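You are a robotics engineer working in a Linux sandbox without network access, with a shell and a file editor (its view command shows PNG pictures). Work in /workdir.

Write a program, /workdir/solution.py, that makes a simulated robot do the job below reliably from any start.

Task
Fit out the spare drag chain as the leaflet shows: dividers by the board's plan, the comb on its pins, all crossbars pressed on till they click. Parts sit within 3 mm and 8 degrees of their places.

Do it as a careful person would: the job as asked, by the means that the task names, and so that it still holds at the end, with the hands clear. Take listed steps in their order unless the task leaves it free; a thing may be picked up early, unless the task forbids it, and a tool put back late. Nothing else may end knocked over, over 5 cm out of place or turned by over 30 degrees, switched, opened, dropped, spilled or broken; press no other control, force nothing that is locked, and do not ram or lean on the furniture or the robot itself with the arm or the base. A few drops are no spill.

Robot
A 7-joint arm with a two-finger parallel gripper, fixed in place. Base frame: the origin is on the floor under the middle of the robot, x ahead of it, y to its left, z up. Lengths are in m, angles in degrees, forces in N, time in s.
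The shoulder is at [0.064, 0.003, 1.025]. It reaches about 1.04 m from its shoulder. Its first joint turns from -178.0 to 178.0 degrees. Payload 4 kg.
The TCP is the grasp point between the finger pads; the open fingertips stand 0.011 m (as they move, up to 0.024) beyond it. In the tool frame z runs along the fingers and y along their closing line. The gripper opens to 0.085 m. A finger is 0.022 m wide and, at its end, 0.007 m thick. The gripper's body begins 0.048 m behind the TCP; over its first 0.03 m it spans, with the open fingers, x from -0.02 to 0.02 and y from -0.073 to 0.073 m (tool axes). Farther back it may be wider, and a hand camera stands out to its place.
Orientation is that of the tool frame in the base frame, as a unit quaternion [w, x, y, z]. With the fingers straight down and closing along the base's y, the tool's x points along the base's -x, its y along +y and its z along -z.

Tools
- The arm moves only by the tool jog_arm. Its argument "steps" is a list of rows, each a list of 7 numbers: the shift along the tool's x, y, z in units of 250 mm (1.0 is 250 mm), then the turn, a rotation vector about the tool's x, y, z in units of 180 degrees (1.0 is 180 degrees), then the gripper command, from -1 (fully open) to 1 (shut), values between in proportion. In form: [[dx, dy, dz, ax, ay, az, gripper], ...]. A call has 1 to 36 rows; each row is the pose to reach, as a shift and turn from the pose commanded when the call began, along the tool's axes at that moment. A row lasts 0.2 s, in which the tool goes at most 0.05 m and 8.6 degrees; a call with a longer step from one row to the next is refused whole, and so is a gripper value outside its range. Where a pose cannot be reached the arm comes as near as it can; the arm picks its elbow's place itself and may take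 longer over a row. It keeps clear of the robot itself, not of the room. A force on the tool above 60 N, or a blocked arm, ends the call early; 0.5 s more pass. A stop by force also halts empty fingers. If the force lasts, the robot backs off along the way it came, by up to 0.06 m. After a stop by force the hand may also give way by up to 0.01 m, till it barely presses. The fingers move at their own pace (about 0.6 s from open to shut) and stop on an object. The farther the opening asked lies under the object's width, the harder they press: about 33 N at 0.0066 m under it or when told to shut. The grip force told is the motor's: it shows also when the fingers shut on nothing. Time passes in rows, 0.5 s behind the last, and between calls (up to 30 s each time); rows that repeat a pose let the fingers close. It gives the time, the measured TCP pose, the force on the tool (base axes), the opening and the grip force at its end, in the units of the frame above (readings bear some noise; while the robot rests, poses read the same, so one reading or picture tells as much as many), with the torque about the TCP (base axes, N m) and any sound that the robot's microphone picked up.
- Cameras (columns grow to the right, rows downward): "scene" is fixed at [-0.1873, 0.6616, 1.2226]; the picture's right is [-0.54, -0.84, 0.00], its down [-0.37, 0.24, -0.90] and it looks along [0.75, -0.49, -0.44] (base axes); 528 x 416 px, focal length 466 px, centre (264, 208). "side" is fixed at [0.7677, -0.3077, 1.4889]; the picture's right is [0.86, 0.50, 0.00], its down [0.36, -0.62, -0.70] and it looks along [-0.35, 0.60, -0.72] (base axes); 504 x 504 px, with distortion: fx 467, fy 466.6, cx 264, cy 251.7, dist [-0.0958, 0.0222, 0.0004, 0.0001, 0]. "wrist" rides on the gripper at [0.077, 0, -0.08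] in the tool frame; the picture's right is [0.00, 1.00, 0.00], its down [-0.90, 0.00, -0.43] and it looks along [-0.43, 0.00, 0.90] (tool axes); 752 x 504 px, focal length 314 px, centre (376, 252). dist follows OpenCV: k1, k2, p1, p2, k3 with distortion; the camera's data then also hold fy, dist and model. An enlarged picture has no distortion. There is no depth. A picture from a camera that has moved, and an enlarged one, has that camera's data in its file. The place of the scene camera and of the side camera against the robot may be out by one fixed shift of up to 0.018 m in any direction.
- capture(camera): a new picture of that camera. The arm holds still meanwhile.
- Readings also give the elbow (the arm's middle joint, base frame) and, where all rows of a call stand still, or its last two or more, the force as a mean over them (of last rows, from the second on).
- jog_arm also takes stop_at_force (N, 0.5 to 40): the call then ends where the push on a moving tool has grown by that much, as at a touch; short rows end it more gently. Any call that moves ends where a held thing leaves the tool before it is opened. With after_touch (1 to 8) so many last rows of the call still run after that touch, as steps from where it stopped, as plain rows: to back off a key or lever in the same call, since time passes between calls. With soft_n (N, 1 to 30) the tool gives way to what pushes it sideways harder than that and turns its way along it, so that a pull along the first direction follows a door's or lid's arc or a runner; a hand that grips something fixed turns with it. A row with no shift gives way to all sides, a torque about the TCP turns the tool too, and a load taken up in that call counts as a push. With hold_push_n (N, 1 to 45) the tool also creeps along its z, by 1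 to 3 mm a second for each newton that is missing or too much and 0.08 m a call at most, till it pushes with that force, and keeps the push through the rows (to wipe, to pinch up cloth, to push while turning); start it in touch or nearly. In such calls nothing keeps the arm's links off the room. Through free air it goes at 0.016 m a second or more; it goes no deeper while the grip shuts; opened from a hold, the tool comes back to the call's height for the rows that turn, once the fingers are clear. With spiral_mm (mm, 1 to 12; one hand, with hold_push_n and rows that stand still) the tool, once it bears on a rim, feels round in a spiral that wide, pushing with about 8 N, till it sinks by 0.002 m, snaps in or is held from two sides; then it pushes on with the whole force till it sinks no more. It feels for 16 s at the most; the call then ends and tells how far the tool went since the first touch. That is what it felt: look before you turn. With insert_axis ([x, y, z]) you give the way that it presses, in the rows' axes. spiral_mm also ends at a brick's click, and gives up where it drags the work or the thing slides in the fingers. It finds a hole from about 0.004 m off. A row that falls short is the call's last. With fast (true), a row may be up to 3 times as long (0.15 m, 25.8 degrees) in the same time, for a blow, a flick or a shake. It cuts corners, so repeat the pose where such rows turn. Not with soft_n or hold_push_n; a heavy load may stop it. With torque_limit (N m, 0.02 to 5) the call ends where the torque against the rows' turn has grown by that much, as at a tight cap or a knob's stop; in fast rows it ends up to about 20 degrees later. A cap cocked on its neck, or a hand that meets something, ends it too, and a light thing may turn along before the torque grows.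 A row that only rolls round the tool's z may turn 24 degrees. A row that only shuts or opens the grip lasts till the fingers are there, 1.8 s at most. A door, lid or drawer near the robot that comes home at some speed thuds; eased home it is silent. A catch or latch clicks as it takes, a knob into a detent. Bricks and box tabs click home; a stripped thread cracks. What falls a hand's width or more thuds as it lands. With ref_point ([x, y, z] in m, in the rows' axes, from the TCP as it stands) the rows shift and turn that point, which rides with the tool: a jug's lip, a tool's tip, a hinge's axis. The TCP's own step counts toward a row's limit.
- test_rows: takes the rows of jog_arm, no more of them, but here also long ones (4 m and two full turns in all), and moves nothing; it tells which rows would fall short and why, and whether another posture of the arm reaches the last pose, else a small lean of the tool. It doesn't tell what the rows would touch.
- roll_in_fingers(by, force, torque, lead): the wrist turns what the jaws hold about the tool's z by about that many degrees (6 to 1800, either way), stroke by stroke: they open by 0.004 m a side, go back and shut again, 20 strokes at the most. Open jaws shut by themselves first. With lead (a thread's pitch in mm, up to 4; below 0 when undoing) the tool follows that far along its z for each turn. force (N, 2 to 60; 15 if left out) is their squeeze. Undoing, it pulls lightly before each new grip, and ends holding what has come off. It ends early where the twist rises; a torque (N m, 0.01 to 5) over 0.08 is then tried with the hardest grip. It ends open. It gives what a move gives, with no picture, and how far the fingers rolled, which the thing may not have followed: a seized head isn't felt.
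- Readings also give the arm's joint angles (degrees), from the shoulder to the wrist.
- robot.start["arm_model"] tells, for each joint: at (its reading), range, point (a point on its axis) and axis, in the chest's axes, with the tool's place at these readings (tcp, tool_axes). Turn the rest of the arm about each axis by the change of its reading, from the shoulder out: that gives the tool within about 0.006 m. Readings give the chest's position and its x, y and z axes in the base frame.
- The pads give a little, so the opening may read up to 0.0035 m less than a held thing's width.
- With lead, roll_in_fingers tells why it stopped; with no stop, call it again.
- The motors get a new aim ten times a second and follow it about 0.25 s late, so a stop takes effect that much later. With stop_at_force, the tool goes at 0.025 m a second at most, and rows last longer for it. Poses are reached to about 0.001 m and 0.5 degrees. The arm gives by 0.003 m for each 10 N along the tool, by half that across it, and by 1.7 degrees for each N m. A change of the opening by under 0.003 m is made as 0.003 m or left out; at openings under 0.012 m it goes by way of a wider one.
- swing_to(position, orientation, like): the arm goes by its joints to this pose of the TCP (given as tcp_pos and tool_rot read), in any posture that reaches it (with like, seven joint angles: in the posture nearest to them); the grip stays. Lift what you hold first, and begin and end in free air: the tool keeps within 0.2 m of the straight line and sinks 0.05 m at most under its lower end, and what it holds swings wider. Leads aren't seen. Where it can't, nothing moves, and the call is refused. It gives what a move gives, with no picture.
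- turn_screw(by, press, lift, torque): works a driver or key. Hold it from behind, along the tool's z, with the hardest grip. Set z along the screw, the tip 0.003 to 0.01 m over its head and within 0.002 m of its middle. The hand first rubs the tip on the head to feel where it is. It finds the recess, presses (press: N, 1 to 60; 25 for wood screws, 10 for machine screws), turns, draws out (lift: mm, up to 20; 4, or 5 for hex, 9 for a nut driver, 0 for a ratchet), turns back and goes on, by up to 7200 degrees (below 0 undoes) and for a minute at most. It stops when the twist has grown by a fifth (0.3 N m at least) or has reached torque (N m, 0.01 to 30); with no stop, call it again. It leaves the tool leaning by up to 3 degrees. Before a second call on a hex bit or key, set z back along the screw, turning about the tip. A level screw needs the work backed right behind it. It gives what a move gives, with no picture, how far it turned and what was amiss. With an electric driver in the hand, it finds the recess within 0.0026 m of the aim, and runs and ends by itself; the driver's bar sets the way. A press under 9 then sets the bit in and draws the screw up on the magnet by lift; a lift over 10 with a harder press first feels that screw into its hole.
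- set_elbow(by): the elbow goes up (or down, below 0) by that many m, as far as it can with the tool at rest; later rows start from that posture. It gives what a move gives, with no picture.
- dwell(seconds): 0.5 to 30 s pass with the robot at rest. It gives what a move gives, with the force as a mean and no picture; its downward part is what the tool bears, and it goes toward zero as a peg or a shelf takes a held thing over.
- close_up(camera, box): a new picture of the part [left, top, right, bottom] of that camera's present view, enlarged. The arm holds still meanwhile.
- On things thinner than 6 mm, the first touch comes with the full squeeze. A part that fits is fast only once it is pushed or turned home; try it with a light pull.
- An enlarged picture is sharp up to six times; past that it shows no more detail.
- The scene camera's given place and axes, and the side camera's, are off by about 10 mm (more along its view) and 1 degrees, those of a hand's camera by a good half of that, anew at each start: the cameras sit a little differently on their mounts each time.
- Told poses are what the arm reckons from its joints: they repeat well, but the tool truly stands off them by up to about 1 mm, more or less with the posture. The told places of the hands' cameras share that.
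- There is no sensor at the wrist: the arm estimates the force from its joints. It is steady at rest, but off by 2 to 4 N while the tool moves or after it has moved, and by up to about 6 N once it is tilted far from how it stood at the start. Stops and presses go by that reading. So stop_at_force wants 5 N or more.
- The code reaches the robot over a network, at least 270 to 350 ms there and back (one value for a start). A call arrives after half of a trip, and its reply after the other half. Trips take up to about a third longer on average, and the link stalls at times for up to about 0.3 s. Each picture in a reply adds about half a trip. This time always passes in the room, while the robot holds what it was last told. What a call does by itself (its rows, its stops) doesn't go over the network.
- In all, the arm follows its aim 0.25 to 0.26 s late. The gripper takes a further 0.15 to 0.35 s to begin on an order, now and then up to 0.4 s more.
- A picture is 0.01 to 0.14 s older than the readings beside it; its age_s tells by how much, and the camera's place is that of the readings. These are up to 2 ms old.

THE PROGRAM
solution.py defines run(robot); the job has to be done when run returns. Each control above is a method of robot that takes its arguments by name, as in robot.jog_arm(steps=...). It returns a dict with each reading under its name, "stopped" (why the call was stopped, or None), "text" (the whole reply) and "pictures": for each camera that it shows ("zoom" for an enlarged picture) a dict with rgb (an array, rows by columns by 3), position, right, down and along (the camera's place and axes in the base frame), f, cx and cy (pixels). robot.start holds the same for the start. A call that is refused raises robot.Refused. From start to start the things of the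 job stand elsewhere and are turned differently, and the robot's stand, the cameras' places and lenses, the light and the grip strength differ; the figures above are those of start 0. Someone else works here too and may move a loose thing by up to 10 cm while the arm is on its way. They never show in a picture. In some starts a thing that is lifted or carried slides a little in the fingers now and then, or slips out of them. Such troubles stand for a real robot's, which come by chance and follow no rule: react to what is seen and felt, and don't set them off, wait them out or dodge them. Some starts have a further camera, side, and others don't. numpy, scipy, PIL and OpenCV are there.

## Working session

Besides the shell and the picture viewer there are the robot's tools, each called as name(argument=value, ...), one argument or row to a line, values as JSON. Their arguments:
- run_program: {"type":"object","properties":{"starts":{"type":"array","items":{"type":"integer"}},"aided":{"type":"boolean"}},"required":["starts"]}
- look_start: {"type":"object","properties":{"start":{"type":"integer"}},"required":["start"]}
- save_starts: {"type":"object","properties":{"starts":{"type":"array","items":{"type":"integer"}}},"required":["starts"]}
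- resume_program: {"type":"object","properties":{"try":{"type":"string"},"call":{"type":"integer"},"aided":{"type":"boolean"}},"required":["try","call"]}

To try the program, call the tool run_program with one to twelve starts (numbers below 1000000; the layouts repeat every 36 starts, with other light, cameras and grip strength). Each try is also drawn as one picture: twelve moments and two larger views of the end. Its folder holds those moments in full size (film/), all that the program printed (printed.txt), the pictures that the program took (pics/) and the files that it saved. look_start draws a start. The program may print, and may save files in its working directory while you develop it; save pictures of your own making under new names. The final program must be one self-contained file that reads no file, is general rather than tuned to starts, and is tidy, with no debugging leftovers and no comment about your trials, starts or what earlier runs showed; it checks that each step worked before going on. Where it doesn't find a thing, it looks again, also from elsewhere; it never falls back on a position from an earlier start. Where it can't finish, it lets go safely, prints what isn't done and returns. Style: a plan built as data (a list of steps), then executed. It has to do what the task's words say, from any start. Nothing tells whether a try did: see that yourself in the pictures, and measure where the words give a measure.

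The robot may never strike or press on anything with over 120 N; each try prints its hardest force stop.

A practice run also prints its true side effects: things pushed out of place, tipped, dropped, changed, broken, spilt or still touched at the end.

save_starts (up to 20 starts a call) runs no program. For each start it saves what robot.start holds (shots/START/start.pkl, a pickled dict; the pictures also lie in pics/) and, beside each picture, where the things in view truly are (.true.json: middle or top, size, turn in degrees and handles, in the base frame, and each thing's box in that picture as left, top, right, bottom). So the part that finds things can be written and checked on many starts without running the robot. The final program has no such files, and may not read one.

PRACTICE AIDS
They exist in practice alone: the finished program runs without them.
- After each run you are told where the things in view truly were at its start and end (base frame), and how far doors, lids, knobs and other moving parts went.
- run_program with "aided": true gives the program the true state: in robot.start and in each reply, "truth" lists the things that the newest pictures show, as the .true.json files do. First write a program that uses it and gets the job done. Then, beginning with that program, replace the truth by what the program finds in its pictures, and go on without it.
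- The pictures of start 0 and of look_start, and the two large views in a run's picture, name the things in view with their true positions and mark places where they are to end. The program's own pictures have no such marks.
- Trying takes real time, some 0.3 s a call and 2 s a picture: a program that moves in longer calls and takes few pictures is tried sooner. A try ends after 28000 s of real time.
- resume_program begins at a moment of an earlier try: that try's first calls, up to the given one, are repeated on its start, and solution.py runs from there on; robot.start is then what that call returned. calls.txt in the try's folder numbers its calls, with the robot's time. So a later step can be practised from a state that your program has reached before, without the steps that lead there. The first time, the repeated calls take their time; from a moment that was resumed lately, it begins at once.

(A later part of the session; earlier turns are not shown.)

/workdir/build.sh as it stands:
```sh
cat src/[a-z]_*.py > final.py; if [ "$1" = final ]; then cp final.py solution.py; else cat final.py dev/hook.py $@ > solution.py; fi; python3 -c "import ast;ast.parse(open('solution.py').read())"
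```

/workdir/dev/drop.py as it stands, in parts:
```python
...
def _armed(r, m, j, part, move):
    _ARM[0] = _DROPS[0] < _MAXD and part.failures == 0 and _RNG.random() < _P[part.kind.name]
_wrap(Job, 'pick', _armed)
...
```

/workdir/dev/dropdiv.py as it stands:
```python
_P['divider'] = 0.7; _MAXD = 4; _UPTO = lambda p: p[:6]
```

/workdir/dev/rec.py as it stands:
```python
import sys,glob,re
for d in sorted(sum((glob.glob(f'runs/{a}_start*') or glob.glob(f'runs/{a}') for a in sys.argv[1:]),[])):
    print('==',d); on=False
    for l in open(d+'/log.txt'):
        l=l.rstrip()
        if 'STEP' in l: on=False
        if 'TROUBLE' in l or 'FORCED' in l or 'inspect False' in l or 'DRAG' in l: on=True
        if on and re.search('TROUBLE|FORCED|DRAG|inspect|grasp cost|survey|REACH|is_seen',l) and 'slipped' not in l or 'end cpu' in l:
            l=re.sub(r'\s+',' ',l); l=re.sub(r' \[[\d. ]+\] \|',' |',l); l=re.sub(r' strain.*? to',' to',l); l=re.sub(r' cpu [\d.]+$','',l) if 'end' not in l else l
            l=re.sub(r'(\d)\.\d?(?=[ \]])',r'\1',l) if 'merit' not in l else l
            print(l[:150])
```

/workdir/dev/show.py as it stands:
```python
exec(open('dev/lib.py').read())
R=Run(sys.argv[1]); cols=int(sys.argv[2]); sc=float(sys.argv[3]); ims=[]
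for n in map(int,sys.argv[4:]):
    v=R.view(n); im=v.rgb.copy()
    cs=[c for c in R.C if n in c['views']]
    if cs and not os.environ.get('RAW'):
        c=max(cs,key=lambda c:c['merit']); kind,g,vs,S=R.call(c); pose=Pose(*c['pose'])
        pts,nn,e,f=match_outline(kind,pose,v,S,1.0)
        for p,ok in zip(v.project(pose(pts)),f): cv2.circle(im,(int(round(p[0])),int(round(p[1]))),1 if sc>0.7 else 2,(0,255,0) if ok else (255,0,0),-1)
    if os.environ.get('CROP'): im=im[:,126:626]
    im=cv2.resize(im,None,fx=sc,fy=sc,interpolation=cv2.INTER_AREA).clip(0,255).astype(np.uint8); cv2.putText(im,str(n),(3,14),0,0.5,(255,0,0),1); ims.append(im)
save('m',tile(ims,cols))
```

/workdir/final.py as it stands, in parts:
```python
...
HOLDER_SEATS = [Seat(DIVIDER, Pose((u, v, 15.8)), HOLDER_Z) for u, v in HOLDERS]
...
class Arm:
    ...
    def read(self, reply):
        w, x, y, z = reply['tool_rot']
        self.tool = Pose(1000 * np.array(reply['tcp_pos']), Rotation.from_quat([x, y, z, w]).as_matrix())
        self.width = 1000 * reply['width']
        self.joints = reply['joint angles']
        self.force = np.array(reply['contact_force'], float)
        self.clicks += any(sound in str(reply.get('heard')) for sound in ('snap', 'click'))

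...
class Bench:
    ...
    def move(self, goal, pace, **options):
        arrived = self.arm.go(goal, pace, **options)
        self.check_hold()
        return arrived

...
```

resume_program(
  try="024_start3",
  call=37,
  aided=true,
)

```text
start 3: the program ran to its end; ended at 375 s after 110 calls; force stops 0; side effects: none; picture: runs/026_start3/film.png
truly, at the start (base frame, m): yellow divider middle [0.407, 0.626, 0.764], turned -45.0 degrees; yellow divider middle [0.371, 0.661, 0.764], turned -45.0 degrees; yellow divider middle [0.346, 0.566, 0.764], turned -45.0 degrees; yellow divider middle [0.311, 0.601, 0.764], turned -45.0 degrees; yellow divider middle [0.286, 0.506, 0.764], turned -45.0 degrees; yellow divider middle [0.251, 0.541, 0.764], turned -45.0 degrees; strain relief comb middle [0.254, 0.402, 0.753], turned 54.0 degrees; blue crossbar middle [0.689, 0.315, 0.754], turned -45.0 degrees; blue crossbar middle [0.718, 0.286, 0.754], turned -45.0 degrees; blue crossbar middle [0.776, 0.214, 0.751], turned 52.0 degrees; blue crossbar middle [0.56, 0.253, 0.754], turned -169.0 degrees; blue crossbar middle [0.567, 0.132, 0.754], turned -51.0 degrees; blue crossbar middle [0.655, 0.184, 0.754], turned -98.0 degrees
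truly, at the end (base frame, m): yellow divider middle [0.439, 0.508, 0.778], turned -45.0 degrees; yellow divider middle [0.346, 0.44, 0.764], turned 44.0 degrees; yellow divider middle [0.346, 0.566, 0.764], turned -45.0 degrees; yellow divider middle [0.311, 0.601, 0.764], turned -45.0 degrees; yellow divider middle [0.286, 0.506, 0.764], turned -45.0 degrees; yellow divider middle [0.251, 0.541, 0.764], turned -45.0 degrees; strain relief comb middle [0.254, 0.402, 0.753], turned 54.0 degrees; blue crossbar middle [0.689, 0.315, 0.754], turned -45.0 degrees; blue crossbar middle [0.718, 0.286, 0.754], turned -45.0 degrees; blue crossbar middle [0.776, 0.214, 0.751], turned 51.0 degrees; blue crossbar middle [0.56, 0.253, 0.754], turned -169.0 degrees; blue crossbar middle [0.567, 0.132, 0.754], turned -51.0 degrees; blue crossbar middle [0.655, 0.184, 0.754], turned -98.0 degrees; spare drag chain middle [0.523, 0.438, 0.775], turned -45.0 degrees; chain kit board middle [0.495, 0.41, 0.748], turned -45.0 degrees; chain leaflet middle [0.74, 0.657, 0.873], turned -60.0 degrees
The drag chain is fitted out.
```

```bash
cd /workdir; d=$(ls -d runs/* | tail -1); grep -v 'survey \(cross\|comb\)\|labels\|  ! ' $d/log.txt | cut -c1-190 | tail -50
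```

```text
[21 158s] leaflet 0.63 [656. 604. 740.] -60.0 [-23.2 251.2  -9. ] yaw -15.0 pitch 0.0 roll 62.0
[21 158s] cells YY...YY...YY
[29 178s]   survey divider [-215.    90.    15.8] yaw -0.0 pitch 0.0 roll 0.0  |true-est [ 0.2  0.7 -1.1] yaw -0 tilt 0
[29 178s]   survey divider [-215.     5.    15.8] yaw -0.0 pitch 0.0 roll 0.0  |true-est [-0.5  0.2 -1.1] yaw -0 tilt 0
[29 178s]   survey divider [-215.   -80.    15.8] yaw -0.0 pitch 0.0 roll 0.0  |true-est [-0.6  0.3 -1.1] yaw -0 tilt 0
[29 178s]   survey divider [-265.    90.    15.8] yaw -0.0 pitch 0.0 roll 0.0  |true-est [50.2  0.7 -1.1] yaw -0 tilt 0
[29 178s]   survey divider [-265.     5.    15.8] yaw -0.0 pitch 0.0 roll 0.0  |true-est [-0.   0.2 -1.1] yaw -0 tilt 0
[29 178s]   survey divider [-265.   -80.    15.8] yaw -0.0 pitch 0.0 roll 0.0  |true-est [-0.1  0.3 -1.1] yaw -0 tilt 0
[29 178s]   survey divider [-87.9  21.3  23.2] yaw 88.5 pitch 0.9 roll 90.3  |true-est [-0.3 -0.6 -1.5] yaw 89 tilt 90
[29 178s] STEP fit divider [-109.   29.   30.]
[37 196s] inspect True divider [-88.5  20.7  23. ] yaw 88.5 pitch -0.0 roll 90.0 [0.81 0.48 0.81 0.46 0.79 0.81 0.79 0.38]  |true-est [ 0.3 -0.  -1.3] yaw 89 tilt 90
[37 196s]     grasp cost NONE cpu 13.3
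[37 196s]     DRAG at [-88.5  20.7  25. ] yaw 90.0 pitch 0.0 roll 180.0 by [ 5. 19.  0.]
[42 222s]     push: over aim [-0.3  0.6  4.8] F [0.  1.1 1.7]
[43 223s]     push: over aim [ 0.  -0.3  2.4] F [-0.  -0.1  6.2]
[44 226s]     push: over aim [ 0.1 -1.3  2.4] F [-0.8 -2.2  4.6]
[53 243s] inspect True divider [-82.6  39.9  22.7] yaw 88.4 pitch 0.0 roll 90.0 [0.88 0.47 0.88 0.47 0.84 0.49 0.84 0.49]  |true-est [ 0.   0.6 -1. ] yaw 89 tilt 90
[53 243s]     grasp cost 54.1 w 24.0/33 pad 7 lean 29/61 head 81/81 strain 0.0/0.0 to [-125.   -85.    15.5] yaw 90.0 pitch 0.0 roll 180.0 cpu 21.0
[55 271s]     pick divider [-1.  -0.5 -0.1] [ 0.1  0.  -0.1] merit 0.98  |true-est [ 0.1  1.6 -0.6] yaw 89 tilt 90
[60 279s]     shut 24.1 [-85.4  38.4  26.5] yaw 177.9 pitch -29.2 roll 179.8
[61 281s]     picked w 24.1 J [67. 66.  7. 44. 21. 82. 64.]
[66 292s]     push: over aim [-0.1  0.   3.5] F [ 0.9 -2.3  8. ]
[73 305s] inspect False divider [-265.    90.    15.8] yaw -0.0 pitch 0.0 roll 0.0 [0.]  |true-est [50.2  0.7 -1.1] yaw -0 tilt 0
[83 325s]   survey divider [-215.    90.    15.8] yaw -0.0 pitch 0.0 roll 0.0  |true-est [ 0.2  0.7 -1.1] yaw -0 tilt 0
[83 325s]   survey divider [-215.     5.    15.8] yaw -0.0 pitch 0.0 roll 0.0  |true-est [-0.5  0.2 -1.1] yaw -0 tilt 0
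[83 325s]   survey divider [-215.   -80.    15.8] yaw -0.0 pitch 0.0 roll 0.0  |true-est [-0.6  0.3 -1.1] yaw -0 tilt 0
[83 325s]   survey divider [-265.     5.    15.8] yaw -0.0 pitch 0.0 roll 0.0  |true-est [-0.   0.2 -1.1] yaw -0 tilt 0
[83 325s]   survey divider [-265.   -80.    15.8] yaw -0.0 pitch 0.0 roll 0.0  |true-est [-0.1  0.3 -1.1] yaw -0 tilt 0
[83 325s]   survey divider [-125.3  -84.8   15.6] yaw 89.7 pitch 0.2 roll 179.9  |true-est [-1.2  0.8 -1. ] yaw 89 tilt 180
[87 336s] inspect True divider [-214.4   90.    15.1] yaw -0.1 pitch 0.0 roll 0.0 [0.96 0.96 0.23 0.63]  |true-est [-0.4  0.7 -0.4] yaw -0 tilt 0
[87 336s]     grasp cost 1.3 w 4.0/20 pad 419 lean 15/15 head 74/82 strain 0.4/0.0 to [-109.1   29.    29.7] yaw -0.0 pitch 0.0 roll 0.0 cpu 0.2
[89 342s]     pick divider [-0.3 -0.3  0. ] [ 0.  -0.   0.1] merit 0.87  |true-est [-0.1  1.  -0.4] yaw -0 tilt 0
[95 353s]     shut 4.1 [-216.1   89.6   10.9] yaw 180.0 pitch 14.9 roll -179.8
[96 354s]     picked w 4.1000000000000005 J [ 51.  70. -14.  34.  -2.  74.  80.]
[98 357s]     measure_slide divider [ 0.1 -0.9 -0.3] [ 0.1 -0.  -0.1] merit 0.82  |true-est [-0.1  1.5  0.7] yaw -0 tilt 0
[100 361s]     push: over aim [0.3 0.2 2.3] F [0.8 0.9 4.8]
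[107 373s]     is_seen_in divider [ 0.3  0.  -0.5] [ 0.6 -0.5 -0.4] merit 0.90  |true-est [ 0.1  0.8 -0.5] yaw -0 tilt 0
[108 375s] end cpu 64
```

```bash
cd /workdir; python3 - <<'E'
s=open('dev/drop.py').read()
s=s.replace("_ARM[0] = _DROPS[0] < _MAXD and part.failures == 0 and","_ARM[0] = _DROPS[0] < _MAXD and part.failures == 0 and move.seat.depth > 0 and move.seat not in HOLDER_SEATS and not any(p.stray and p is not part for p in j.loose) and")
open('dev/drop.py','w').write(s)
E
echo "_P['comb'] = 0.9; _P['crossbar'] = 0.6; _MAXD = 5" > dev/dropbar.py
sh build.sh dev/drop.py dev/dropdiv.py
```

```text
(no output)
```

run_program(
  starts=[3,7,1,2,5,6],
  aided=true,
)

```text
start 3: the program ran to its end; ended at 985 s after 454 calls; force stops 0; side effects: none; picture: runs/027_start3/film.png
truly, at the start (base frame, m): yellow divider middle [0.407, 0.626, 0.764], turned -45.0 degrees; yellow divider middle [0.371, 0.661, 0.764], turned -45.0 degrees; yellow divider middle [0.346, 0.566, 0.764], turned -45.0 degrees; yellow divider middle [0.311, 0.601, 0.764], turned -45.0 degrees; yellow divider middle [0.286, 0.506, 0.764], turned -45.0 degrees; yellow divider middle [0.251, 0.541, 0.764], turned -45.0 degrees; strain relief comb middle [0.254, 0.402, 0.753], turned 54.0 degrees; blue crossbar middle [0.689, 0.315, 0.754], turned -45.0 degrees; blue crossbar middle [0.718, 0.286, 0.754], turned -45.0 degrees; blue crossbar middle [0.776, 0.214, 0.751], turned 52.0 degrees; blue crossbar middle [0.56, 0.253, 0.754], turned -169.0 degrees; blue crossbar middle [0.567, 0.132, 0.754], turned -51.0 degrees; blue crossbar middle [0.655, 0.184, 0.754], turned -98.0 degrees
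truly, at the end (base frame, m): yellow divider middle [0.609, 0.369, 0.778], turned -45.0 degrees; yellow divider middle [0.438, 0.508, 0.778], turned -45.0 degrees; yellow divider middle [0.531, 0.415, 0.778], turned -45.0 degrees; yellow divider middle [0.516, 0.462, 0.778], turned -45.0 degrees; yellow divider middle [0.452, 0.522, 0.778], turned 135.0 degrees; yellow divider middle [0.593, 0.354, 0.778], turned 135.0 degrees; strain relief comb middle [0.254, 0.402, 0.753], turned 54.0 degrees; blue crossbar middle [0.689, 0.315, 0.754], turned -45.0 degrees; blue crossbar middle [0.718, 0.286, 0.754], turned -45.0 degrees; blue crossbar middle [0.776, 0.214, 0.751], turned 51.0 degrees; blue crossbar middle [0.56, 0.253, 0.754], turned -169.0 degrees; blue crossbar middle [0.567, 0.132, 0.754], turned -51.0 degrees; blue crossbar middle [0.655, 0.184, 0.754], turned -98.0 degrees; spare drag chain middle [0.523, 0.438, 0.775], turned -45.0 degrees; chain kit board middle [0.495, 0.41, 0.748], turned -45.0 degrees; chain leaflet middle [0.74, 0.657, 0.873], turned -60.0 degrees
Trying again: the fingers did not get hold of the divider.
Trying again: a divider slipped out of the fingers.
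Trying again: a divider slipped out of the fingers.
Trying again: the fingers did not get hold of the divider.
Trying again: the divider is no longer where it was.
Trying again: the divider is no longer where it was.
Trying again: the divider is no longer where it was.
Trying again: the divider is no longer where it was.
Trying again: a divider slipped out of the fingers.
The drag chain is fitted out.

start 7: the program ran to its end; ended at 1068 s after 495 calls; force stops 0; side effects: none; picture: runs/027_start7/film.png
truly, at the start (base frame, m): yellow divider middle [0.336, 0.484, 0.764], turned -45.0 degrees; yellow divider middle [0.301, 0.52, 0.764], turned -45.0 degrees; yellow divider middle [0.276, 0.424, 0.764], turned -45.0 degrees; yellow divider middle [0.24, 0.46, 0.764], turned -45.0 degrees; yellow divider middle [0.216, 0.364, 0.764], turned -45.0 degrees; yellow divider middle [0.18, 0.4, 0.764], turned -45.0 degrees; strain relief comb middle [0.247, 0.303, 0.762], turned 128.0 degrees; blue crossbar middle [0.619, 0.173, 0.754], turned -45.0 degrees; blue crossbar middle [0.702, 0.206, 0.754], turned -101.0 degrees; blue crossbar middle [0.789, 0.133, 0.745], turned -34.0 degrees; blue crossbar middle [0.527, 0.081, 0.754], turned -45.0 degrees; blue crossbar middle [0.555, 0.053, 0.754], turned -45.0 degrees; blue crossbar middle [0.679, 0.043, 0.745], turned -42.0 degrees; green hose plug middle [0.786, 0.071, 0.747], turned -45.0 degrees; green hose plug middle [0.818, 0.039, 0.747], turned -45.0 degrees; red hose plug middle [0.849, 0.008, 0.747], turned -45.0 degrees
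truly, at the end (base frame, m): yellow divider middle [0.537, 0.227, 0.778], turned 136.0 degrees; yellow divider middle [0.383, 0.382, 0.778], turned 136.0 degrees; yellow divider middle [0.445, 0.321, 0.778], turned -45.0 degrees; yellow divider middle [0.367, 0.366, 0.778], turned -45.0 degrees; yellow divider middle [0.522, 0.212, 0.778], turned -45.0 degrees; yellow divider middle [0.46, 0.273, 0.778], turned -45.0 degrees; strain relief comb middle [0.247, 0.303, 0.762], turned 128.0 degrees; blue crossbar middle [0.619, 0.173, 0.754], turned -45.0 degrees; blue crossbar middle [0.703, 0.207, 0.754], turned -103.0 degrees; blue crossbar middle [0.789, 0.133, 0.745], turned -34.0 degrees; blue crossbar middle [0.527, 0.081, 0.754], turned -45.0 degrees; blue crossbar middle [0.555, 0.053, 0.754], turned -45.0 degrees; blue crossbar middle [0.679, 0.043, 0.745], turned -42.0 degrees; spare drag chain middle [0.453, 0.297, 0.775], turned -45.0 degrees; chain kit board middle [0.424, 0.269, 0.748], turned -45.0 degrees; chain leaflet middle [0.593, 0.473, 0.873], turned -45.0 degrees
Trying again: a divider slipped out of the fingers.
Trying again: a divider slipped out of the fingers.
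Trying again: the fingers did not get hold of the divider.
Trying again: the fingers did not get hold of the divider.
Trying again: the fingers did not get hold of the divider.
Trying again: a divider slipped out of the fingers.
The drag chain is fitted out.

start 1: the program ran to its end; ended at 535 s after 267 calls; force stops 0; side effects: none; picture: runs/027_start1/film.png
truly, at the start (base frame, m): yellow divider middle [0.371, 0.52, 0.764], turned -45.0 degrees; yellow divider middle [0.336, 0.555, 0.764], turned -45.0 degrees; yellow divider middle [0.311, 0.46, 0.764], turned -45.0 degrees; yellow divider middle [0.276, 0.495, 0.764], turned -45.0 degrees; yellow divider middle [0.251, 0.4, 0.764], turned -45.0 degrees; yellow divider middle [0.216, 0.435, 0.764], turned -45.0 degrees; strain relief comb middle [0.297, 0.239, 0.76], turned 100.0 degrees; blue crossbar middle [0.654, 0.209, 0.754], turned -45.0 degrees; blue crossbar middle [0.682, 0.18, 0.754], turned -45.0 degrees; blue crossbar middle [0.741, 0.174, 0.754], turned 122.0 degrees; blue crossbar middle [0.482, 0.089, 0.754], turned -118.0 degrees; blue crossbar middle [0.54, 0.028, 0.754], turned -50.0 degrees; blue crossbar middle [0.639, 0.003, 0.75], turned 67.0 degrees; spare drag chain middle [0.488, 0.332, 0.775], turned -45.0 degrees; chain kit board middle [0.46, 0.304, 0.748], turned -45.0 degrees; green bead box middle [0.237, 0.767, 0.751], turned -45.0 degrees
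truly, at the end (base frame, m): yellow divider middle [0.481, 0.355, 0.778], turned -45.0 degrees; yellow divider middle [0.403, 0.402, 0.778], turned -45.0 degrees; yellow divider middle [0.558, 0.247, 0.778], turned -45.0 degrees; yellow divider middle [0.495, 0.309, 0.778], turned -45.0 degrees; yellow divider middle [0.419, 0.418, 0.778], turned -45.0 degrees; yellow divider middle [0.432, 0.331, 0.776], turned -45.0 degrees; strain relief comb middle [0.297, 0.239, 0.76], turned 100.0 degrees; blue crossbar middle [0.654, 0.209, 0.754], turned -45.0 degrees; blue crossbar middle [0.682, 0.18, 0.754], turned -45.0 degrees; blue crossbar middle [0.741, 0.174, 0.754], turned 122.0 degrees; blue crossbar middle [0.482, 0.089, 0.754], turned -118.0 degrees; blue crossbar middle [0.54, 0.028, 0.754], turned -50.0 degrees; blue crossbar middle [0.639, 0.002, 0.75], turned 67.0 degrees; green hose plug middle [0.821, 0.107, 0.747], turned -45.0 degrees; green hose plug middle [0.853, 0.074, 0.747], turned -45.0 degrees; spare drag chain middle [0.488, 0.332, 0.775], turned -45.0 degrees
Trying again: a divider slipped out of the fingers.
Trying again: a divider slipped out of the fingers.
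Trying again: a divider slipped out of the fingers.
Stopped: no loose divider is to be seen. Not done: divider in link 6, far slot

start 2: the program ran to its end; ended at 839 s after 292 calls; force stops 0; side effects: none; picture: runs/027_start2/film.png
truly, at the start (base frame, m): yellow divider middle [0.301, 0.661, 0.764], turned -45.0 degrees; yellow divider middle [0.265, 0.696, 0.764], turned -45.0 degrees; yellow divider middle [0.24, 0.601, 0.764], turned -45.0 degrees; yellow divider middle [0.205, 0.636, 0.764], turned -45.0 degrees; yellow divider middle [0.18, 0.541, 0.764], turned -45.0 degrees; yellow divider middle [0.145, 0.576, 0.764], turned -45.0 degrees; strain relief comb middle [0.252, 0.38, 0.762], turned 14.0 degrees; blue crossbar middle [0.583, 0.35, 0.754], turned -45.0 degrees; blue crossbar middle [0.612, 0.322, 0.754], turned -45.0 degrees; blue crossbar middle [0.67, 0.272, 0.752], turned 91.0 degrees; blue crossbar middle [0.438, 0.274, 0.754], turned -151.0 degrees; blue crossbar middle [0.443, 0.181, 0.754], turned 47.0 degrees; blue crossbar middle [0.506, 0.139, 0.754], turned -59.0 degrees; spare drag chain middle [0.417, 0.474, 0.775], turned -45.0 degrees; chain kit board middle [0.389, 0.445, 0.748], turned -45.0 degrees; green hose plug middle [0.75, 0.248, 0.747], turned -45.0 degrees
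truly, at the end (base frame, m): yellow divider middle [0.41, 0.497, 0.778], turned -45.0 degrees; yellow divider middle [0.334, 0.545, 0.778], turned -45.0 degrees; yellow divider middle [0.24, 0.601, 0.764], turned -45.0 degrees; yellow divider middle [0.342, 0.527, 0.773], turned -45.0 degrees; yellow divider middle [0.348, 0.559, 0.778], turned -45.0 degrees; yellow divider middle [0.145, 0.576, 0.764], turned -45.0 degrees; strain relief comb middle [0.252, 0.38, 0.762], turned 14.0 degrees; blue crossbar middle [0.583, 0.35, 0.754], turned -45.0 degrees; blue crossbar middle [0.612, 0.322, 0.754], turned -45.0 degrees; blue crossbar middle [0.67, 0.272, 0.752], turned 91.0 degrees; blue crossbar middle [0.438, 0.274, 0.754], turned -151.0 degrees; blue crossbar middle [0.443, 0.181, 0.754], turned 47.0 degrees; blue crossbar middle [0.506, 0.139, 0.754], turned -59.0 degrees; chain kit board middle [0.389, 0.445, 0.748], turned -45.0 degrees; spare drag chain middle [0.417, 0.474, 0.775], turned -45.0 degrees; chain leaflet middle [0.675, 0.631, 0.873], turned -48.0 degrees
Trying again: a divider slipped out of the fingers.
Trying again: a divider slipped out of the fingers.
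Trying again: the divider cannot be gripped where it lies.
Trying again: the divider cannot be gripped where it lies.
Trying again: the divider cannot be gripped where it lies.
Trying again: the divider cannot be gripped where it lies.
Trying again: the divider cannot be gripped where it lies.
Trying again: the divider cannot be gripped where it lies.
Trying again: the divider cannot be gripped where it lies.
Trying again: the divider cannot be gripped where it lies.
Trying again: the divider cannot be gripped where it lies.
Trying again: the divider cannot be gripped where it lies.
Stopped: the divider cannot be gripped where it lies. Not done: divider in link 4, near slot; divider in link 6, near slot; divider in link 6, far slot

start 5: the program ran to its end; ended at 606 s after 297 calls; force stops 0; side effects: none; picture: runs/027_start5/film.png
truly, at the start (base frame, m): yellow divider middle [0.407, 0.626, 0.764], turned -45.0 degrees; yellow divider middle [0.371, 0.661, 0.764], turned -45.0 degrees; yellow divider middle [0.346, 0.566, 0.764], turned -45.0 degrees; yellow divider middle [0.311, 0.601, 0.764], turned -45.0 degrees; yellow divider middle [0.286, 0.506, 0.764], turned -45.0 degrees; yellow divider middle [0.251, 0.541, 0.764], turned -45.0 degrees; strain relief comb middle [0.293, 0.38, 0.759], turned -23.0 degrees; blue crossbar middle [0.689, 0.315, 0.754], turned -45.0 degrees; blue crossbar middle [0.718, 0.286, 0.754], turned -45.0 degrees; blue crossbar middle [0.753, 0.154, 0.745], turned -139.0 degrees; blue crossbar middle [0.549, 0.26, 0.754], turned -58.0 degrees; blue crossbar middle [0.626, 0.194, 0.754], turned -45.0 degrees; blue crossbar middle [0.583, 0.102, 0.753], turned -76.0 degrees
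truly, at the end (base frame, m): yellow divider middle [0.608, 0.37, 0.778], turned -45.0 degrees; yellow divider middle [0.438, 0.507, 0.778], turned -45.0 degrees; yellow divider middle [0.531, 0.415, 0.778], turned -45.0 degrees; yellow divider middle [0.515, 0.461, 0.778], turned -45.0 degrees; yellow divider middle [0.454, 0.523, 0.778], turned -45.0 degrees; yellow divider middle [0.593, 0.353, 0.778], turned -45.0 degrees; strain relief comb middle [0.293, 0.38, 0.759], turned -23.0 degrees; blue crossbar middle [0.689, 0.315, 0.754], turned -45.0 degrees; blue crossbar middle [0.718, 0.286, 0.754], turned -45.0 degrees; blue crossbar middle [0.753, 0.154, 0.745], turned -139.0 degrees; blue crossbar middle [0.549, 0.26, 0.754], turned -58.0 degrees; blue crossbar middle [0.626, 0.194, 0.754], turned -45.0 degrees; blue crossbar middle [0.583, 0.102, 0.753], turned -77.0 degrees; spare drag chain middle [0.523, 0.438, 0.775], turned -45.0 degrees; chain kit board middle [0.495, 0.41, 0.748], turned -45.0 degrees; chain leaflet middle [0.7, 0.61, 0.873], turned -47.0 degrees
Trying again: a divider slipped out of the fingers.
Trying again: a divider slipped out of the fingers.
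Trying again: a divider slipped out of the fingers.
The drag chain is fitted out.

start 6: the program ran to its end; ended at 902 s after 408 calls; force stops 0; side effects: none; picture: runs/027_start6/film.png
truly, at the start (base frame, m): yellow divider middle [0.23, 0.661, 0.764], turned -45.0 degrees; yellow divider middle [0.194, 0.696, 0.764], turned -45.0 degrees; yellow divider middle [0.17, 0.601, 0.764], turned -45.0 degrees; yellow divider middle [0.134, 0.636, 0.764], turned -45.0 degrees; yellow divider middle [0.11, 0.541, 0.764], turned -45.0 degrees; yellow divider middle [0.074, 0.576, 0.764], turned -45.0 degrees; strain relief comb middle [0.158, 0.499, 0.762], turned -59.0 degrees; blue crossbar middle [0.547, 0.422, 0.754], turned -17.0 degrees; blue crossbar middle [0.552, 0.314, 0.754], turned -179.0 degrees; blue crossbar middle [0.642, 0.262, 0.745], turned -4.0 degrees; blue crossbar middle [0.384, 0.25, 0.754], turned -112.0 degrees; blue crossbar middle [0.449, 0.23, 0.754], turned -45.0 degrees; blue crossbar middle [0.547, 0.185, 0.75], turned 36.0 degrees; chain kit board middle [0.318, 0.445, 0.748], turned -45.0 degrees; spare drag chain middle [0.346, 0.474, 0.775], turned -45.0 degrees
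truly, at the end (base frame, m): yellow divider middle [0.339, 0.497, 0.778], turned -45.0 degrees; yellow divider middle [0.261, 0.543, 0.778], turned -44.0 degrees; yellow divider middle [0.416, 0.389, 0.778], turned -44.0 degrees; yellow divider middle [0.354, 0.45, 0.778], turned -45.0 degrees; yellow divider middle [0.278, 0.559, 0.778], turned -45.0 degrees; yellow divider middle [0.431, 0.404, 0.778], turned -45.0 degrees; strain relief comb middle [0.222, 0.437, 0.762], turned -89.0 degrees; blue crossbar middle [0.547, 0.422, 0.754], turned -17.0 degrees; blue crossbar middle [0.552, 0.314, 0.754], turned -179.0 degrees; blue crossbar middle [0.642, 0.262, 0.745], turned -4.0 degrees; blue crossbar middle [0.384, 0.25, 0.754], turned -112.0 degrees; blue crossbar middle [0.449, 0.23, 0.754], turned -45.0 degrees; blue crossbar middle [0.547, 0.185, 0.75], turned 36.0 degrees; spare drag chain middle [0.347, 0.474, 0.775], turned -45.0 degrees; chain kit board middle [0.318, 0.445, 0.748], turned -45.0 degrees; chain leaflet middle [0.556, 0.691, 0.873], turned -53.0 degrees
Trying again: a divider slipped out of the fingers.
Trying again: a divider slipped out of the fingers.
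Trying again: a divider slipped out of the fingers.
Trying again: a divider slipped out of the fingers.
The drag chain is fitted out.
```

```bash
cd /workdir; python3 dev/rec.py 027 | grep -v 'survey divider \[-2[16][45]\|is_seen' | awk '!s[substr($0,index($0,"]"))]++' | cut -c1-140 | head -150
```

```text
== runs/027_start1
[88 191s] FORCED DROP row 6 of 12 [-21 50 116] yaw -179 pitch 0 roll -179.9
[98 210s] inspect True divider [-46 55 35] yaw -0 pitch 0 roll -0 |true-est [ 0 -0 -1] yaw 0 tilt 0
[98 210s] grasp cost 2 w 4.0/13 pad 88 lean 0/0 head 92/95 to [-21 51 29] yaw -0 pitch 0 roll 0.0
[172 338s] FORCED DROP row 9 of 15 [108 28 117] yaw 179 pitch -0 roll -180.0
[182 355s] inspect True divider [89 24 35] yaw -0 pitch -0 roll 0 |true-est [ 0 0 -1] yaw 0 tilt 0
[182 355s] grasp cost 2 w 4.0/13 pad 88 lean 0/0 head 106/108 to [109 29 29] yaw -0 pitch 0 roll 0.0
[220 426s] FORCED DROP row 7 of 16 [ 67 36 135] yaw 89 pitch 0 roll 180.0
[226 438s] inspect False divider [67 36 12 ] yaw -0 pitch 0 roll 0 |true-est [43 -7 16] yaw 0 tilt 0
[266 530s] TROUBLE no loose divider is to be seen
[267 535s] end cpu 45
== runs/027_start2
[62 152s] FORCED DROP row 7 of 11 [-109 51 97] yaw 90 pitch 0 roll 179.9
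[72 171s] inspect True divider [-206 51 11] yaw 49 pitch -90 roll 50 |true-est [-0 1 -0] yaw 21 tilt 90
[72 171s] grasp cost 11 w 4.0/20 pad 76 lean 30/60 head -115/60 to [-215 -80 15] yaw 180 pitch 0 roll 0.0
[95 222s] inspect True divider [-215 -80 14] yaw 177 pitch 0 roll 0 |true-est [-0 0 -0] yaw -2 tilt 180
[95 222s] grasp cost 2 w 24.0/40 pad 84 lean 0/0 head -35/-18 to [-109 51 29] yaw 180 pitch 0 roll 0.0
[159 337s] FORCED DROP row 6 of 14 [ 22 28 135 ] yaw -179 pitch 0 roll 180.0
[165 347s] inspect False divider [22 28 12 ] yaw 0 pitch -0 roll -0 |true-est [-44 23 16] yaw 0 tilt 0
[175 370s] survey divider [-106 17 40] yaw 6 pitch -5 roll -5 |true-est [-3 0 -6] yaw 0 tilt 0
[183 388s] inspect True divider [-109 17 35] yaw 179 pitch -0 roll -0 |true-est [-0 0 -1] yaw 0 tilt 0
[183 388s] grasp cost 29 w 24.0/40 pad 18 lean 26/26 head -20/-25 to [-215 90 15] yaw 180 pitch 0 roll 0.0
[183 388s] DRAG at [-109 21 51 ] yaw 90 pitch 0 roll 180 by [50 13 0]
[199 433s] inspect True divider [-90 24 24 ] yaw -2 pitch -63 roll -92 |true-est [-1 1 -0] yaw 0 tilt 90
[199 433s] grasp cost NONE
[199 433s] TROUBLE the divider cannot be gripped where it lies
[209 473s] inspect True divider [-90 24 24 ] yaw -1 pitch -62 roll -91 |true-est [-0 1 -0] yaw 0 tilt 90
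[219 514s] inspect True divider [-90 24 24] yaw -2 pitch -62 roll -93 |true-est [-0 0 -0] yaw 0 tilt 90
[229 555s] inspect True divider [-91 24 24 ] yaw -2 pitch -62 roll -92 |true-est [-0 0 -0] yaw 0 tilt 90
[239 596s] inspect True divider [-90 24 23] yaw -1 pitch -62 roll -92 |true-est [-0 0 -0] yaw 0 tilt 90
[249 642s] inspect True divider [-90 24 23] yaw -1 pitch -61 roll -92 |true-est [-1 0 -0] yaw 0 tilt 90
[269 726s] inspect True divider [-90 24 23] yaw -2 pitch -62 roll -92 |true-est [-0 0 -0] yaw 0 tilt 90
[292 839s] end cpu 296
== runs/027_start3
[33 87s] TROUBLE the fingers did not get hold of the divider
[39 99s] inspect True divider [-265 89 16] yaw 0 pitch 0 roll 0 |true-est [-0 0 -0] yaw 0 tilt 0
[39 99s] grasp cost 2 w 4.0/20 pad 410 lean 20/20 head -109/-98 to [-109 29 29] yaw 0 pitch 0 roll 0.0
[77 171s] FORCED DROP row 1 of 11 [-161 -15 136] yaw 89 pitch -0 roll 179.8
[87 190s] inspect True divider [-189 -94 7] yaw 104 pitch 17 roll 87 |true-est [-0 0 -0] yaw 104 tilt 90
[87 190s] grasp cost 31 w 31.0/47 pad 45 lean 8/10 head -6/-21 to [-215 -80 9] yaw 90 pitch 0 roll 90.0
[104 228s] inspect True divider [-215 -79 9] yaw 89 pitch -0 roll 90 |true-est [0 0 0] yaw 90 tilt 90
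[104 228s] grasp cost 16 w 24.0/40 pad 79 lean 30/60 head -110/80 to [-125 -85 15] yaw -90 pitch 0 roll 0.0
[126 279s] inspect True divider [-125 -84 16] yaw 89 pitch -0 roll 0 |true-est [ 0 0 -0] yaw -91 tilt 0
[126 279s] grasp cost 2 w 24.0/40 pad 84 lean 0/0 head 77/-8 to [-109 51 29] yaw 0 pitch 0 roll 0.0
[164 349s] FORCED DROP row 5 of 12 [-17 51 135 ] yaw 180 pitch 15 roll -179.9
[178 377s] inspect True divider [-99 66 43] yaw -0 pitch -5 roll -2 |true-est [ 0 -0 -7] yaw 0 tilt 0
[178 377s] grasp cost 0 w 4.0/20 pad 122 lean 2/5 head 83/89 to [-21 51 29] yaw 0 pitch 0 roll 0.0
[197 416s] inspect True divider [-101 63 46] yaw -1 pitch 0 roll 0 |true-est [ 1 3 -10] yaw 0 tilt 0
[197 416s] grasp cost 0 w 4.0/20 pad 198 lean 0/0 head -98/-90 to [-21 51 29] yaw 0 pitch 0 roll 0.0
[199 422s] TROUBLE the divider is no longer where it was
[209 442s] inspect True divider [-101 63 47 ] yaw -1 pitch 0 roll 0 |true-est [ 1 3 -11 ] yaw 0 tilt 0
[221 468s] inspect True divider [-101 63 47 ] yaw -1 pitch 0 roll 0 |true-est [ 2 3 -11] yaw 0 tilt 0
[233 493s] inspect True divider [-101 63 47] yaw -1 pitch 0 roll 0 |true-est [ 2 2 -11] yaw 0 tilt 0
[233 493s] grasp cost 0 w 4.0/20 pad 220 lean 0/0 head -99/-90 to [-21 51 29] yaw 0 pitch 0 roll 0.0
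[245 519s] inspect True divider [-99 66 37] yaw 179 pitch -0 roll 0 |true-est [-0 -0 -1] yaw 0 tilt 0
[245 519s] grasp cost 32 w 24.0/40 pad 12 lean 8/8 head -8/-21 to [-215 -80 15] yaw 180 pitch 0 roll 0.0
[245 519s] DRAG at [-99 58 52] yaw 90 pitch 0 roll 180 by [ 45 -26 0]
[257 554s] inspect False divider [-54 40 37] yaw 179 pitch -0 roll 0 |true-est [-31 12 -14] yaw 17 tilt 90
[267 575s] survey divider [-83 53 24] yaw 17 pitch -3 roll 90 |true-est [-1 0 -1] yaw 17 tilt 90
[275 595s] inspect True divider [-84 54 23] yaw 16 pitch 0 roll 90 |true-est [-0 -0 -0] yaw 17 tilt 90
[275 595s] DRAG at [-84 54 25] yaw 0 pitch 0 roll 180 by [ 24 -14 0]
[291 646s] inspect True divider [-61 39 24] yaw 16 pitch 0 roll 90 |true-est [-0 0 -1] yaw 17 tilt 90
[291 646s] grasp cost 22 w 24.0/40 pad 88 lean 0/0 head 13/69 to [-215 -80 9] yaw 90 pitch 0 roll 90.0
[310 688s] inspect True divider [-265 4 16] yaw -0 pitch 0 roll 0 |true-est [-0 0 -0] yaw 0 tilt 0
[310 688s] grasp cost 0 w 4.0/20 pad 462 lean 0/0 head 67/90 to [-21 51 29] yaw 0 pitch 0 roll 0.0
[373 808s] FORCED DROP row 13 of 16 [109 28 99] yaw 179 pitch -0 roll 179.9
[383 827s] inspect True divider [108 29 30] yaw 178 pitch -74 roll -179 |true-est [-0 -0 -0] yaw -1 tilt 74
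[383 827s] grasp cost 5 w 4.0/13 pad 280 lean 45/30 head -82/100 to [109 29 29] yaw 0 pitch 0 roll 180.0
[454 985s] end cpu 105
== runs/027_start5
[60 136s] FORCED DROP row 5 of 11 [-109 51 117 ] yaw 90 pitch -0 roll 179.7
[70 155s] inspect True divider [-107 54 22] yaw 7 pitch 0 roll 90 |true-est [ 0 0 -0] yaw 7 tilt 90
[70 155s] grasp cost 23 w 24.0/40 pad 66 lean 0/0 head -1/69 to [-215 -80 9] yaw 90 pitch 0 roll 90.0
[91 198s] inspect True divider [-215 -79 10 ] yaw 90 pitch -0 roll 90 |true-est [-0 0 -0] yaw 90 tilt 90
[91 198s] grasp cost 16 w 24.0/40 pad 71 lean 40/50 head 68/80 to [-125 -85 15] yaw 90 pitch 0 roll 180.0
[110 240s] inspect True divider [-127 -85 16] yaw 89 pitch -0 roll -180 |true-est [-0 0 -1] yaw 90 tilt 0
[110 240s] grasp cost 2 w 24.0/40 pad 84 lean 0/0 head 77/-8 to [-109 51 29] yaw 0 pitch 0 roll 180.0
[148 312s] FORCED DROP row 7 of 12 [-16 50 97] yaw 180 pitch 15 roll -180.0
[158 331s] inspect True divider [-42 51 33] yaw -79 pitch -90 roll -77 |true-est [ 0 0 -1 ] yaw -59 tilt 90
[158 331s] grasp cost 11 w 4.0/9 pad 263 lean 40/50 head -94/71 to [-215 -80 15] yaw 180 pitch 0 roll 0.0
[181 385s] inspect True divider [-265 4 16 ] yaw -0 pitch -0 roll -0 |true-est [-0 0 -0] yaw 0 tilt 0
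[218 456s] FORCED DROP row 7 of 13 [ 21 28 117] yaw -180 pitch -0 roll -179.9
[228 475s] inspect True divider [-15 24 36] yaw -0 pitch -0 roll 0 |true-est [ 0 0 -1] yaw 0 tilt 0
[228 475s] grasp cost 1 w 4.0/13 pad 132 lean 0/0 head 90/94 to [21 29 29] yaw 0 pitch 0 roll 0.0
[297 606s] end cpu 49
== runs/027_start6
[37 105s] FORCED DROP row 1 of 9 [-144 43 120] yaw 179 pitch 10 roll -179.9
[43 117s] inspect False divider [-147 43 12 ] yaw -0 pitch -0 roll -0 |true-est [-67 -38 2] yaw 0 tilt 0
[53 145s] survey divider [-260 87 18] yaw 69 pitch -74 roll -110 |true-est [-6 0 -4] yaw 0 tilt 13
[61 166s] inspect True divider [-265 87 15] yaw 0 pitch -0 roll 13 |true-est [-0 -0 -1] yaw 0 tilt 13
[61 166s] grasp cost 0 w 4.0/20 pad 462 lean 14/0 head 56/65 to [-109 29 29] yaw -0 pitch 0 roll 0.0
[73 188s] FORCED DROP row 4 of 9 [-109 29 96] yaw -179 pitch 0 roll 179.9
[83 207s] inspect True divider [-173 35 8] yaw 179 pitch -33 roll 87 |true-est [-0 1 -1] yaw 0 tilt 90
[83 207s] grasp cost 43 w 31.0/47 pad 25 lean 24/10 head 59/-34 to [-265 90 9] yaw 90 pitch 0 roll 90.0
[83 207s] DRAG at [-181 35 12] yaw 180 pitch 0 roll 180 by [-46 12 0]
[99 263s] inspect True divider [-173 35 8] yaw 0 pitch 33 roll 88 |true-est [ 0 0 -0 ] yaw 0 tilt 90
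[99 263s] grasp cost 44 w 31.0/47 pad 25 lean 24/10 head 60/-34 to [-265 90 9] yaw -90 pitch -0 roll 90.0
[99 263s] DRAG at [-177 35 11] yaw 90 pitch 0 roll 180 by [-46 12 0]
[115 314s] inspect True divider [-173 35 8] yaw 1 pitch 33 roll 86 |true-est [ 0 0 -0] yaw 0 tilt 90
[115 314s] grasp cost 55 w 31.0/40 pad 12 lean 19/15 head 60/-34 to [-265 90 9] yaw -90 pitch -0 roll 90.0
[134 372s] inspect True divider [-265 92 8] yaw -90 pitch 0 roll 90 |true-est [ 0 0 -0] yaw -90 tilt 90
[134 372s] grasp cost 16 w 24.0/40 pad 54 lean 50/40 head 57/145 to [-265 90 15] yaw -0 pitch 0 roll 180.0
[167 438s] inspect True divider [-265 89 15] yaw -1 pitch -0 roll 180 |true-est [ 0 0 -1] yaw -1 tilt 180
[167 438s] grasp cost 0 w 4.0/20 pad 458 lean 10/10 head 55/66 to [-109 29 29] yaw -0 pitch 0 roll 180.0
[281 643s] FORCED DROP row 6 of 15 [ 68 25 136] yaw 179 pitch -0 roll -179.9
[287 654s] inspect False divider [68 25 12 ] yaw -0 pitch 0 roll -0 |true-est [-46 3 16] yaw 0 tilt 0
[297 682s] survey divider [-28 16 40] yaw -0 pitch 0 roll -3 |true-est [ 0 0 -6] yaw 0 tilt 0
[305 701s] inspect True divider [-28 16 36] yaw 179 pitch 0 roll -0 |true-est [ 0 1 -1] yaw 0 tilt 0
[305 701s] grasp cost 12 w 24.0/40 pad 37 lean 30/30 head -18/-2 to [109 29 29] yaw 180 pitch 0 roll 0.0
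[349 781s] FORCED DROP row 3 of 16 [-98 -21 134] yaw 89 pitch -0 roll 180.0
[355 792s] inspect False divider [-98 -21 12 ] yaw -0 pitch 0 roll -0 |true-est [-11 50 16] yaw 1 tilt 180
[366 824s] survey divider [-216 -60 15] yaw 3 pitch -6 roll -1 |true-est [ 0 0 -1] yaw -1 tilt 0
[374 843s] inspect True divider [-216 -60 15] yaw -0 pitch 0 roll 0 |true-est [-0 0 -1] yaw -1 tilt 0
[374 843s] grasp cost 2 w 24.0/40 pad 84 lean 0/0 head -39/-2 to [109 51 29] yaw -0 pitch 0 roll 0.0
[408 901s] end cpu 115
== runs/027_start7
[38 106s] FORCED DROP row 2 of 9 [-109 28 121 ] yaw 179 pitch 0 roll 179.8
[48 127s] inspect True divider [-198 46 4] yaw 179 pitch -0 roll 90 |true-est [ 0 0 -2] yaw -0 tilt 90
[48 127s] grasp cost 23 w 24.0/33 pad 88 lean 0/0 head -15/-110 to [-265 90 9] yaw 90 pitch 0 roll 90.0
[69 168s] inspect True divider [-265 90 10] yaw 89 pitch -0 roll 90 |true-est [ 0 0 -0] yaw -90 tilt 90
[69 168s] grasp cost 15 w 24.0/40 pad 73 lean 45/45 head 71/-101 to [ 40 -85 15] yaw -120 pitch 0 roll 0.0
[92 222s] inspect True divider [-214 90 15] yaw -0 pitch 0 roll 0 |true-est [ 0 0 -0] yaw -0 tilt 0
[92 222s] grasp cost 0 w 4.0/20 pad 462 lean 0/0 head 75/85 to [-109 29 29] yaw -0 pitch 0 roll 0.0
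[104 246s] FORCED DROP row 2 of 8 [-108 29 120] yaw 179 pitch -0 roll -179.9
[114 267s] inspect True divider [-186 51 3] yaw 0 pitch 0 roll 90 |true-est [ 0 1 -1] yaw -0 tilt 90
[114 267s] grasp cost 29 w 31.0/47 pad 66 lean 0/0 head -103/-15 to [-215 90 9] yaw 90 pitch 0 roll 90.0
[129 305s] inspect True divider [-264 5 15] yaw -0 pitch 0 roll 0 |true-est [-0 0 -0] yaw -0 tilt 0
[129 305s] grasp cost 0 w 4.0/20 pad 462 lean 0/0 head 66/85 to [-109 29 29] yaw -0 pitch 0 roll 0.0
[278 599s] inspect True divider [-188 42 3] yaw 174 pitch -0 roll 90 |true-est [ 0 0 -1] yaw -6 tilt 90
[278 599s] grasp cost 32 w 31.0/47 pad 66 lean 0/0 head 70/-28 to [-265 -80 9] yaw 90 pitch 0 roll 90.0
[278 599s] DRAG at [-188 42 5] yaw 60 pitch 0 roll 180 by [-19 5 0]
[294 644s] inspect True divider [-189 41 3] yaw 174 pitch -0 roll 90 |true-est [ 0 0 -1] yaw -6 tilt 90
[294 644s] grasp cost 26 w 31.0/47 pad 66 lean 0/0 head 70/-28 to [-265 -80 9] yaw 90 pitch 0 roll 90.0
[313 698s] inspect True divider [-189 41 4 ] yaw 173 pitch -0 roll 90 |true-est [ 0 0 -1] yaw -6 tilt 90
[313 698s] grasp cost 26 w 31.0/47 pad 66 lean 0/0 head -110/-28 to [-265 -80 9] yaw -90 pitch -0 roll 90.0
[333 750s] inspect True divider [-264 -80 11] yaw -89 pitch 0 roll 90 |true-est [ 0 0 -1] yaw 90 tilt 90
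[333 750s] grasp cost 12 w 24.0/40 pad 75 lean 50/40 head 64/-21 to [-215 -80 15] yaw -180 pitch 0 roll -180.0
[390 853s] inspect True divider [-214 -79 16] yaw 0 pitch 0 roll 0 |true-est [ 0 0 -0] yaw 1 tilt 0
[390 853s] grasp cost 2 w 24.0/40 pad 84 lean 0/0 head -21/20 to [109 51 29] yaw -0 pitch 0 roll 0.0
[410 892s] inspect True divider [-177 -53 3] yaw 81 pitch -0 roll 90 |true-est [ 0 -0 -1] yaw -98 tilt 90
[410 892s] grasp cost 19 w 24.0/40 pad 104 lean 0/0 head 66/62 to [-265 -80 9] yaw 90 pitch 0 roll 90.0
[432 946s] inspect True divider [-265 -80 11] yaw 89 pitch 0 roll 90 |true-est [ 0 0 -1] yaw -90 tilt 90
[432 946s] grasp cost 12 w 24.0/40 pad 73 lean 45/45 head 63/-21 to [-215 -80 15] yaw -0 pitch 0 roll 0.0
[460 1009s] inspect True divider [-214 -79 16] yaw -1 pitch -0 roll 0 |true-est [ 0 0 -0] yaw 179 tilt 0
[460 1009s] grasp cost 2 w 24.0/40 pad 84 lean 0/0 head -23/20 to [109 51 29] yaw -0 pitch 0 roll 0.0
[495 1068s] end cpu 147
```

```bash
cd /workdir; awk -F'[][ ]' '$2>=278 && $2<=335' runs/027_start7/log.txt | grep -v 'labels\|survey' | cut -c1-200 | sed 's/stopped in row \([0-9]*\).*got/stop \1/'; awk -F'[][ ]' '$2>=83 && $2<=115' runs/027_start6/log.txt | grep 'push\|DRAG' | cut -c1-200;  python3 dev/show.py 027_start3 3 0.6 172 174 176 178 195 197
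```

```text
[278 599s] inspect True divider [-188.8   42.     3.9] yaw 174.2 pitch -0.0 roll 90.0 [0.84 0.43 0.84 0.48 0.8  0.36 0.8  0.49]  |true-est [ 0.2  0.4 -1.6] yaw -6 tilt 90
[278 599s]     grasp cost 32.4 w 31.0/47 pad 66 lean 0/0 head 70/-28 strain 0.0/0.0 to [-265.  -80.    9.] yaw 90.0 pitch 0.0 roll 90.0 cpu 12.9
[278 599s]     DRAG at [-188.8   42.     5.9] yaw 60.0 pitch 0.0 roll 180.0 by [-19.   5.   0.]
[283 625s]   ! jog_arm stop 8  None F [ 0.3 -1.5  0. ] w 0
[283 625s]     push: over aim [0.6 0.1 4.3] F [ 1.3 -0.8  0. ]
[284 626s]     push: over aim [ 0.3 -0.   2.4] F [ 2.4 -2.   5.6]
[285 628s]     push: over aim [0.8 0.3 2.5] F [ 4.  -2.3  6.8]
[294 644s] inspect True divider [-189.1   41.6    3.9] yaw 174.3 pitch -0.0 roll 90.0 [0.13 0.46 0.84 0.51 0.78 0.53 0.78 0.54]  |true-est [ 0.5  0.9 -1.6] yaw -6 tilt 90
[294 644s]     grasp cost 26.4 w 31.0/47 pad 66 lean 0/0 head 70/-28 strain 0.0/0.0 to [-265.  -80.    9.] yaw 90.0 pitch 0.0 roll 90.0 cpu 13.4
[296 664s]     pick divider [-0.3 -1.1 -0. ] [-0.1 -0.1 -0.4] merit 0.80  |true-est [ 0.2  1.  -0.5] yaw -6 tilt 90
[301 676s]     shut 0.0 [-189.3   40.7    4.1] yaw 174.5 pitch 0.3 roll 179.9
[303 680s] TROUBLE the fingers did not get hold of the divider
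[313 698s] inspect True divider [-189.2   41.6    4. ] yaw 173.9 pitch -0.0 roll 90.0 [0.83 0.59 0.83 0.49 0.78 0.55 0.78 0.4 ]  |true-est [ 0.6  0.9 -1.7] yaw -6 tilt 90
[313 698s]     grasp cost 26.4 w 31.0/47 pad 66 lean 0/0 head -110/-28 strain 0.0/0.0 to [-265.  -80.    9.] yaw -90.0 pitch -0.0 roll 90.0 cpu 12.8
[315 717s]     pick divider [-0.1 -1.6 -0.1] [-0.   0.1  0.3] merit 0.79  |true-est [ 0.5  0.9 -0.1] yaw -6 tilt 90
[321 726s]     shut 30.8 [-189.    41.4    1.6] yaw -6.1 pitch 0.0 roll 179.6
[322 727s]     picked w 30.8 J [ 95.  60.  67.  95. -59.  68. -64.]
[326 737s]   ! jog_arm stop 5  None F [ 1.  -2.3 -0.5] w 0
[326 737s]     push: over aim [-0.  -0.3  4.9] F [ 2.3 -0.9 -0.5]
[333 750s] inspect True divider [-264.5  -80.7   11.3] yaw -89.8 pitch 0.0 roll 90.0 [0.79 0.36 0.79 0.49]  |true-est [ 0.1  0.9 -1.9] yaw 90 tilt 90
[333 750s]     grasp cost 12.8 w 24.0/40 pad 75 lean 50/40 head 64/-21 strain 0.0/0.0 to [-215.   -80.    15.8] yaw -180.0 pitch 0.0 roll -180.0 cpu 13.3
[83 207s]     DRAG at [-181.9   35.2   12.7] yaw 180.0 pitch 0.0 roll 180.0 by [-46.  12.   0.]
[88 241s]     push: over aim [-1.2 -0.   5.1] F [ 0.8 -1.5  0.7]
[89 243s]     push: over aim [-1.6  0.3  2.1] F [-0.6 -2.4  2.9]
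[90 246s]     push: over aim [-0.7 -0.1 -0.6] F [ 0.4 -0.8  0. ]
[99 263s]     DRAG at [-177.5   35.4   11.4] yaw 90.0 pitch 0.0 roll 180.0 by [-46.  12.   0.]
[104 294s]     push: over aim [-1.5  0.3  4.6] F [-0.4 -1.7  6.8]
[105 296s]     push: over aim [-1.5  0.3  2.6] F [-1.1 -0.6  4.1]
[106 299s]     push: over aim [ 0.1 -1.1 -0.4] F [ 0.1 -2.8  0.2]
```

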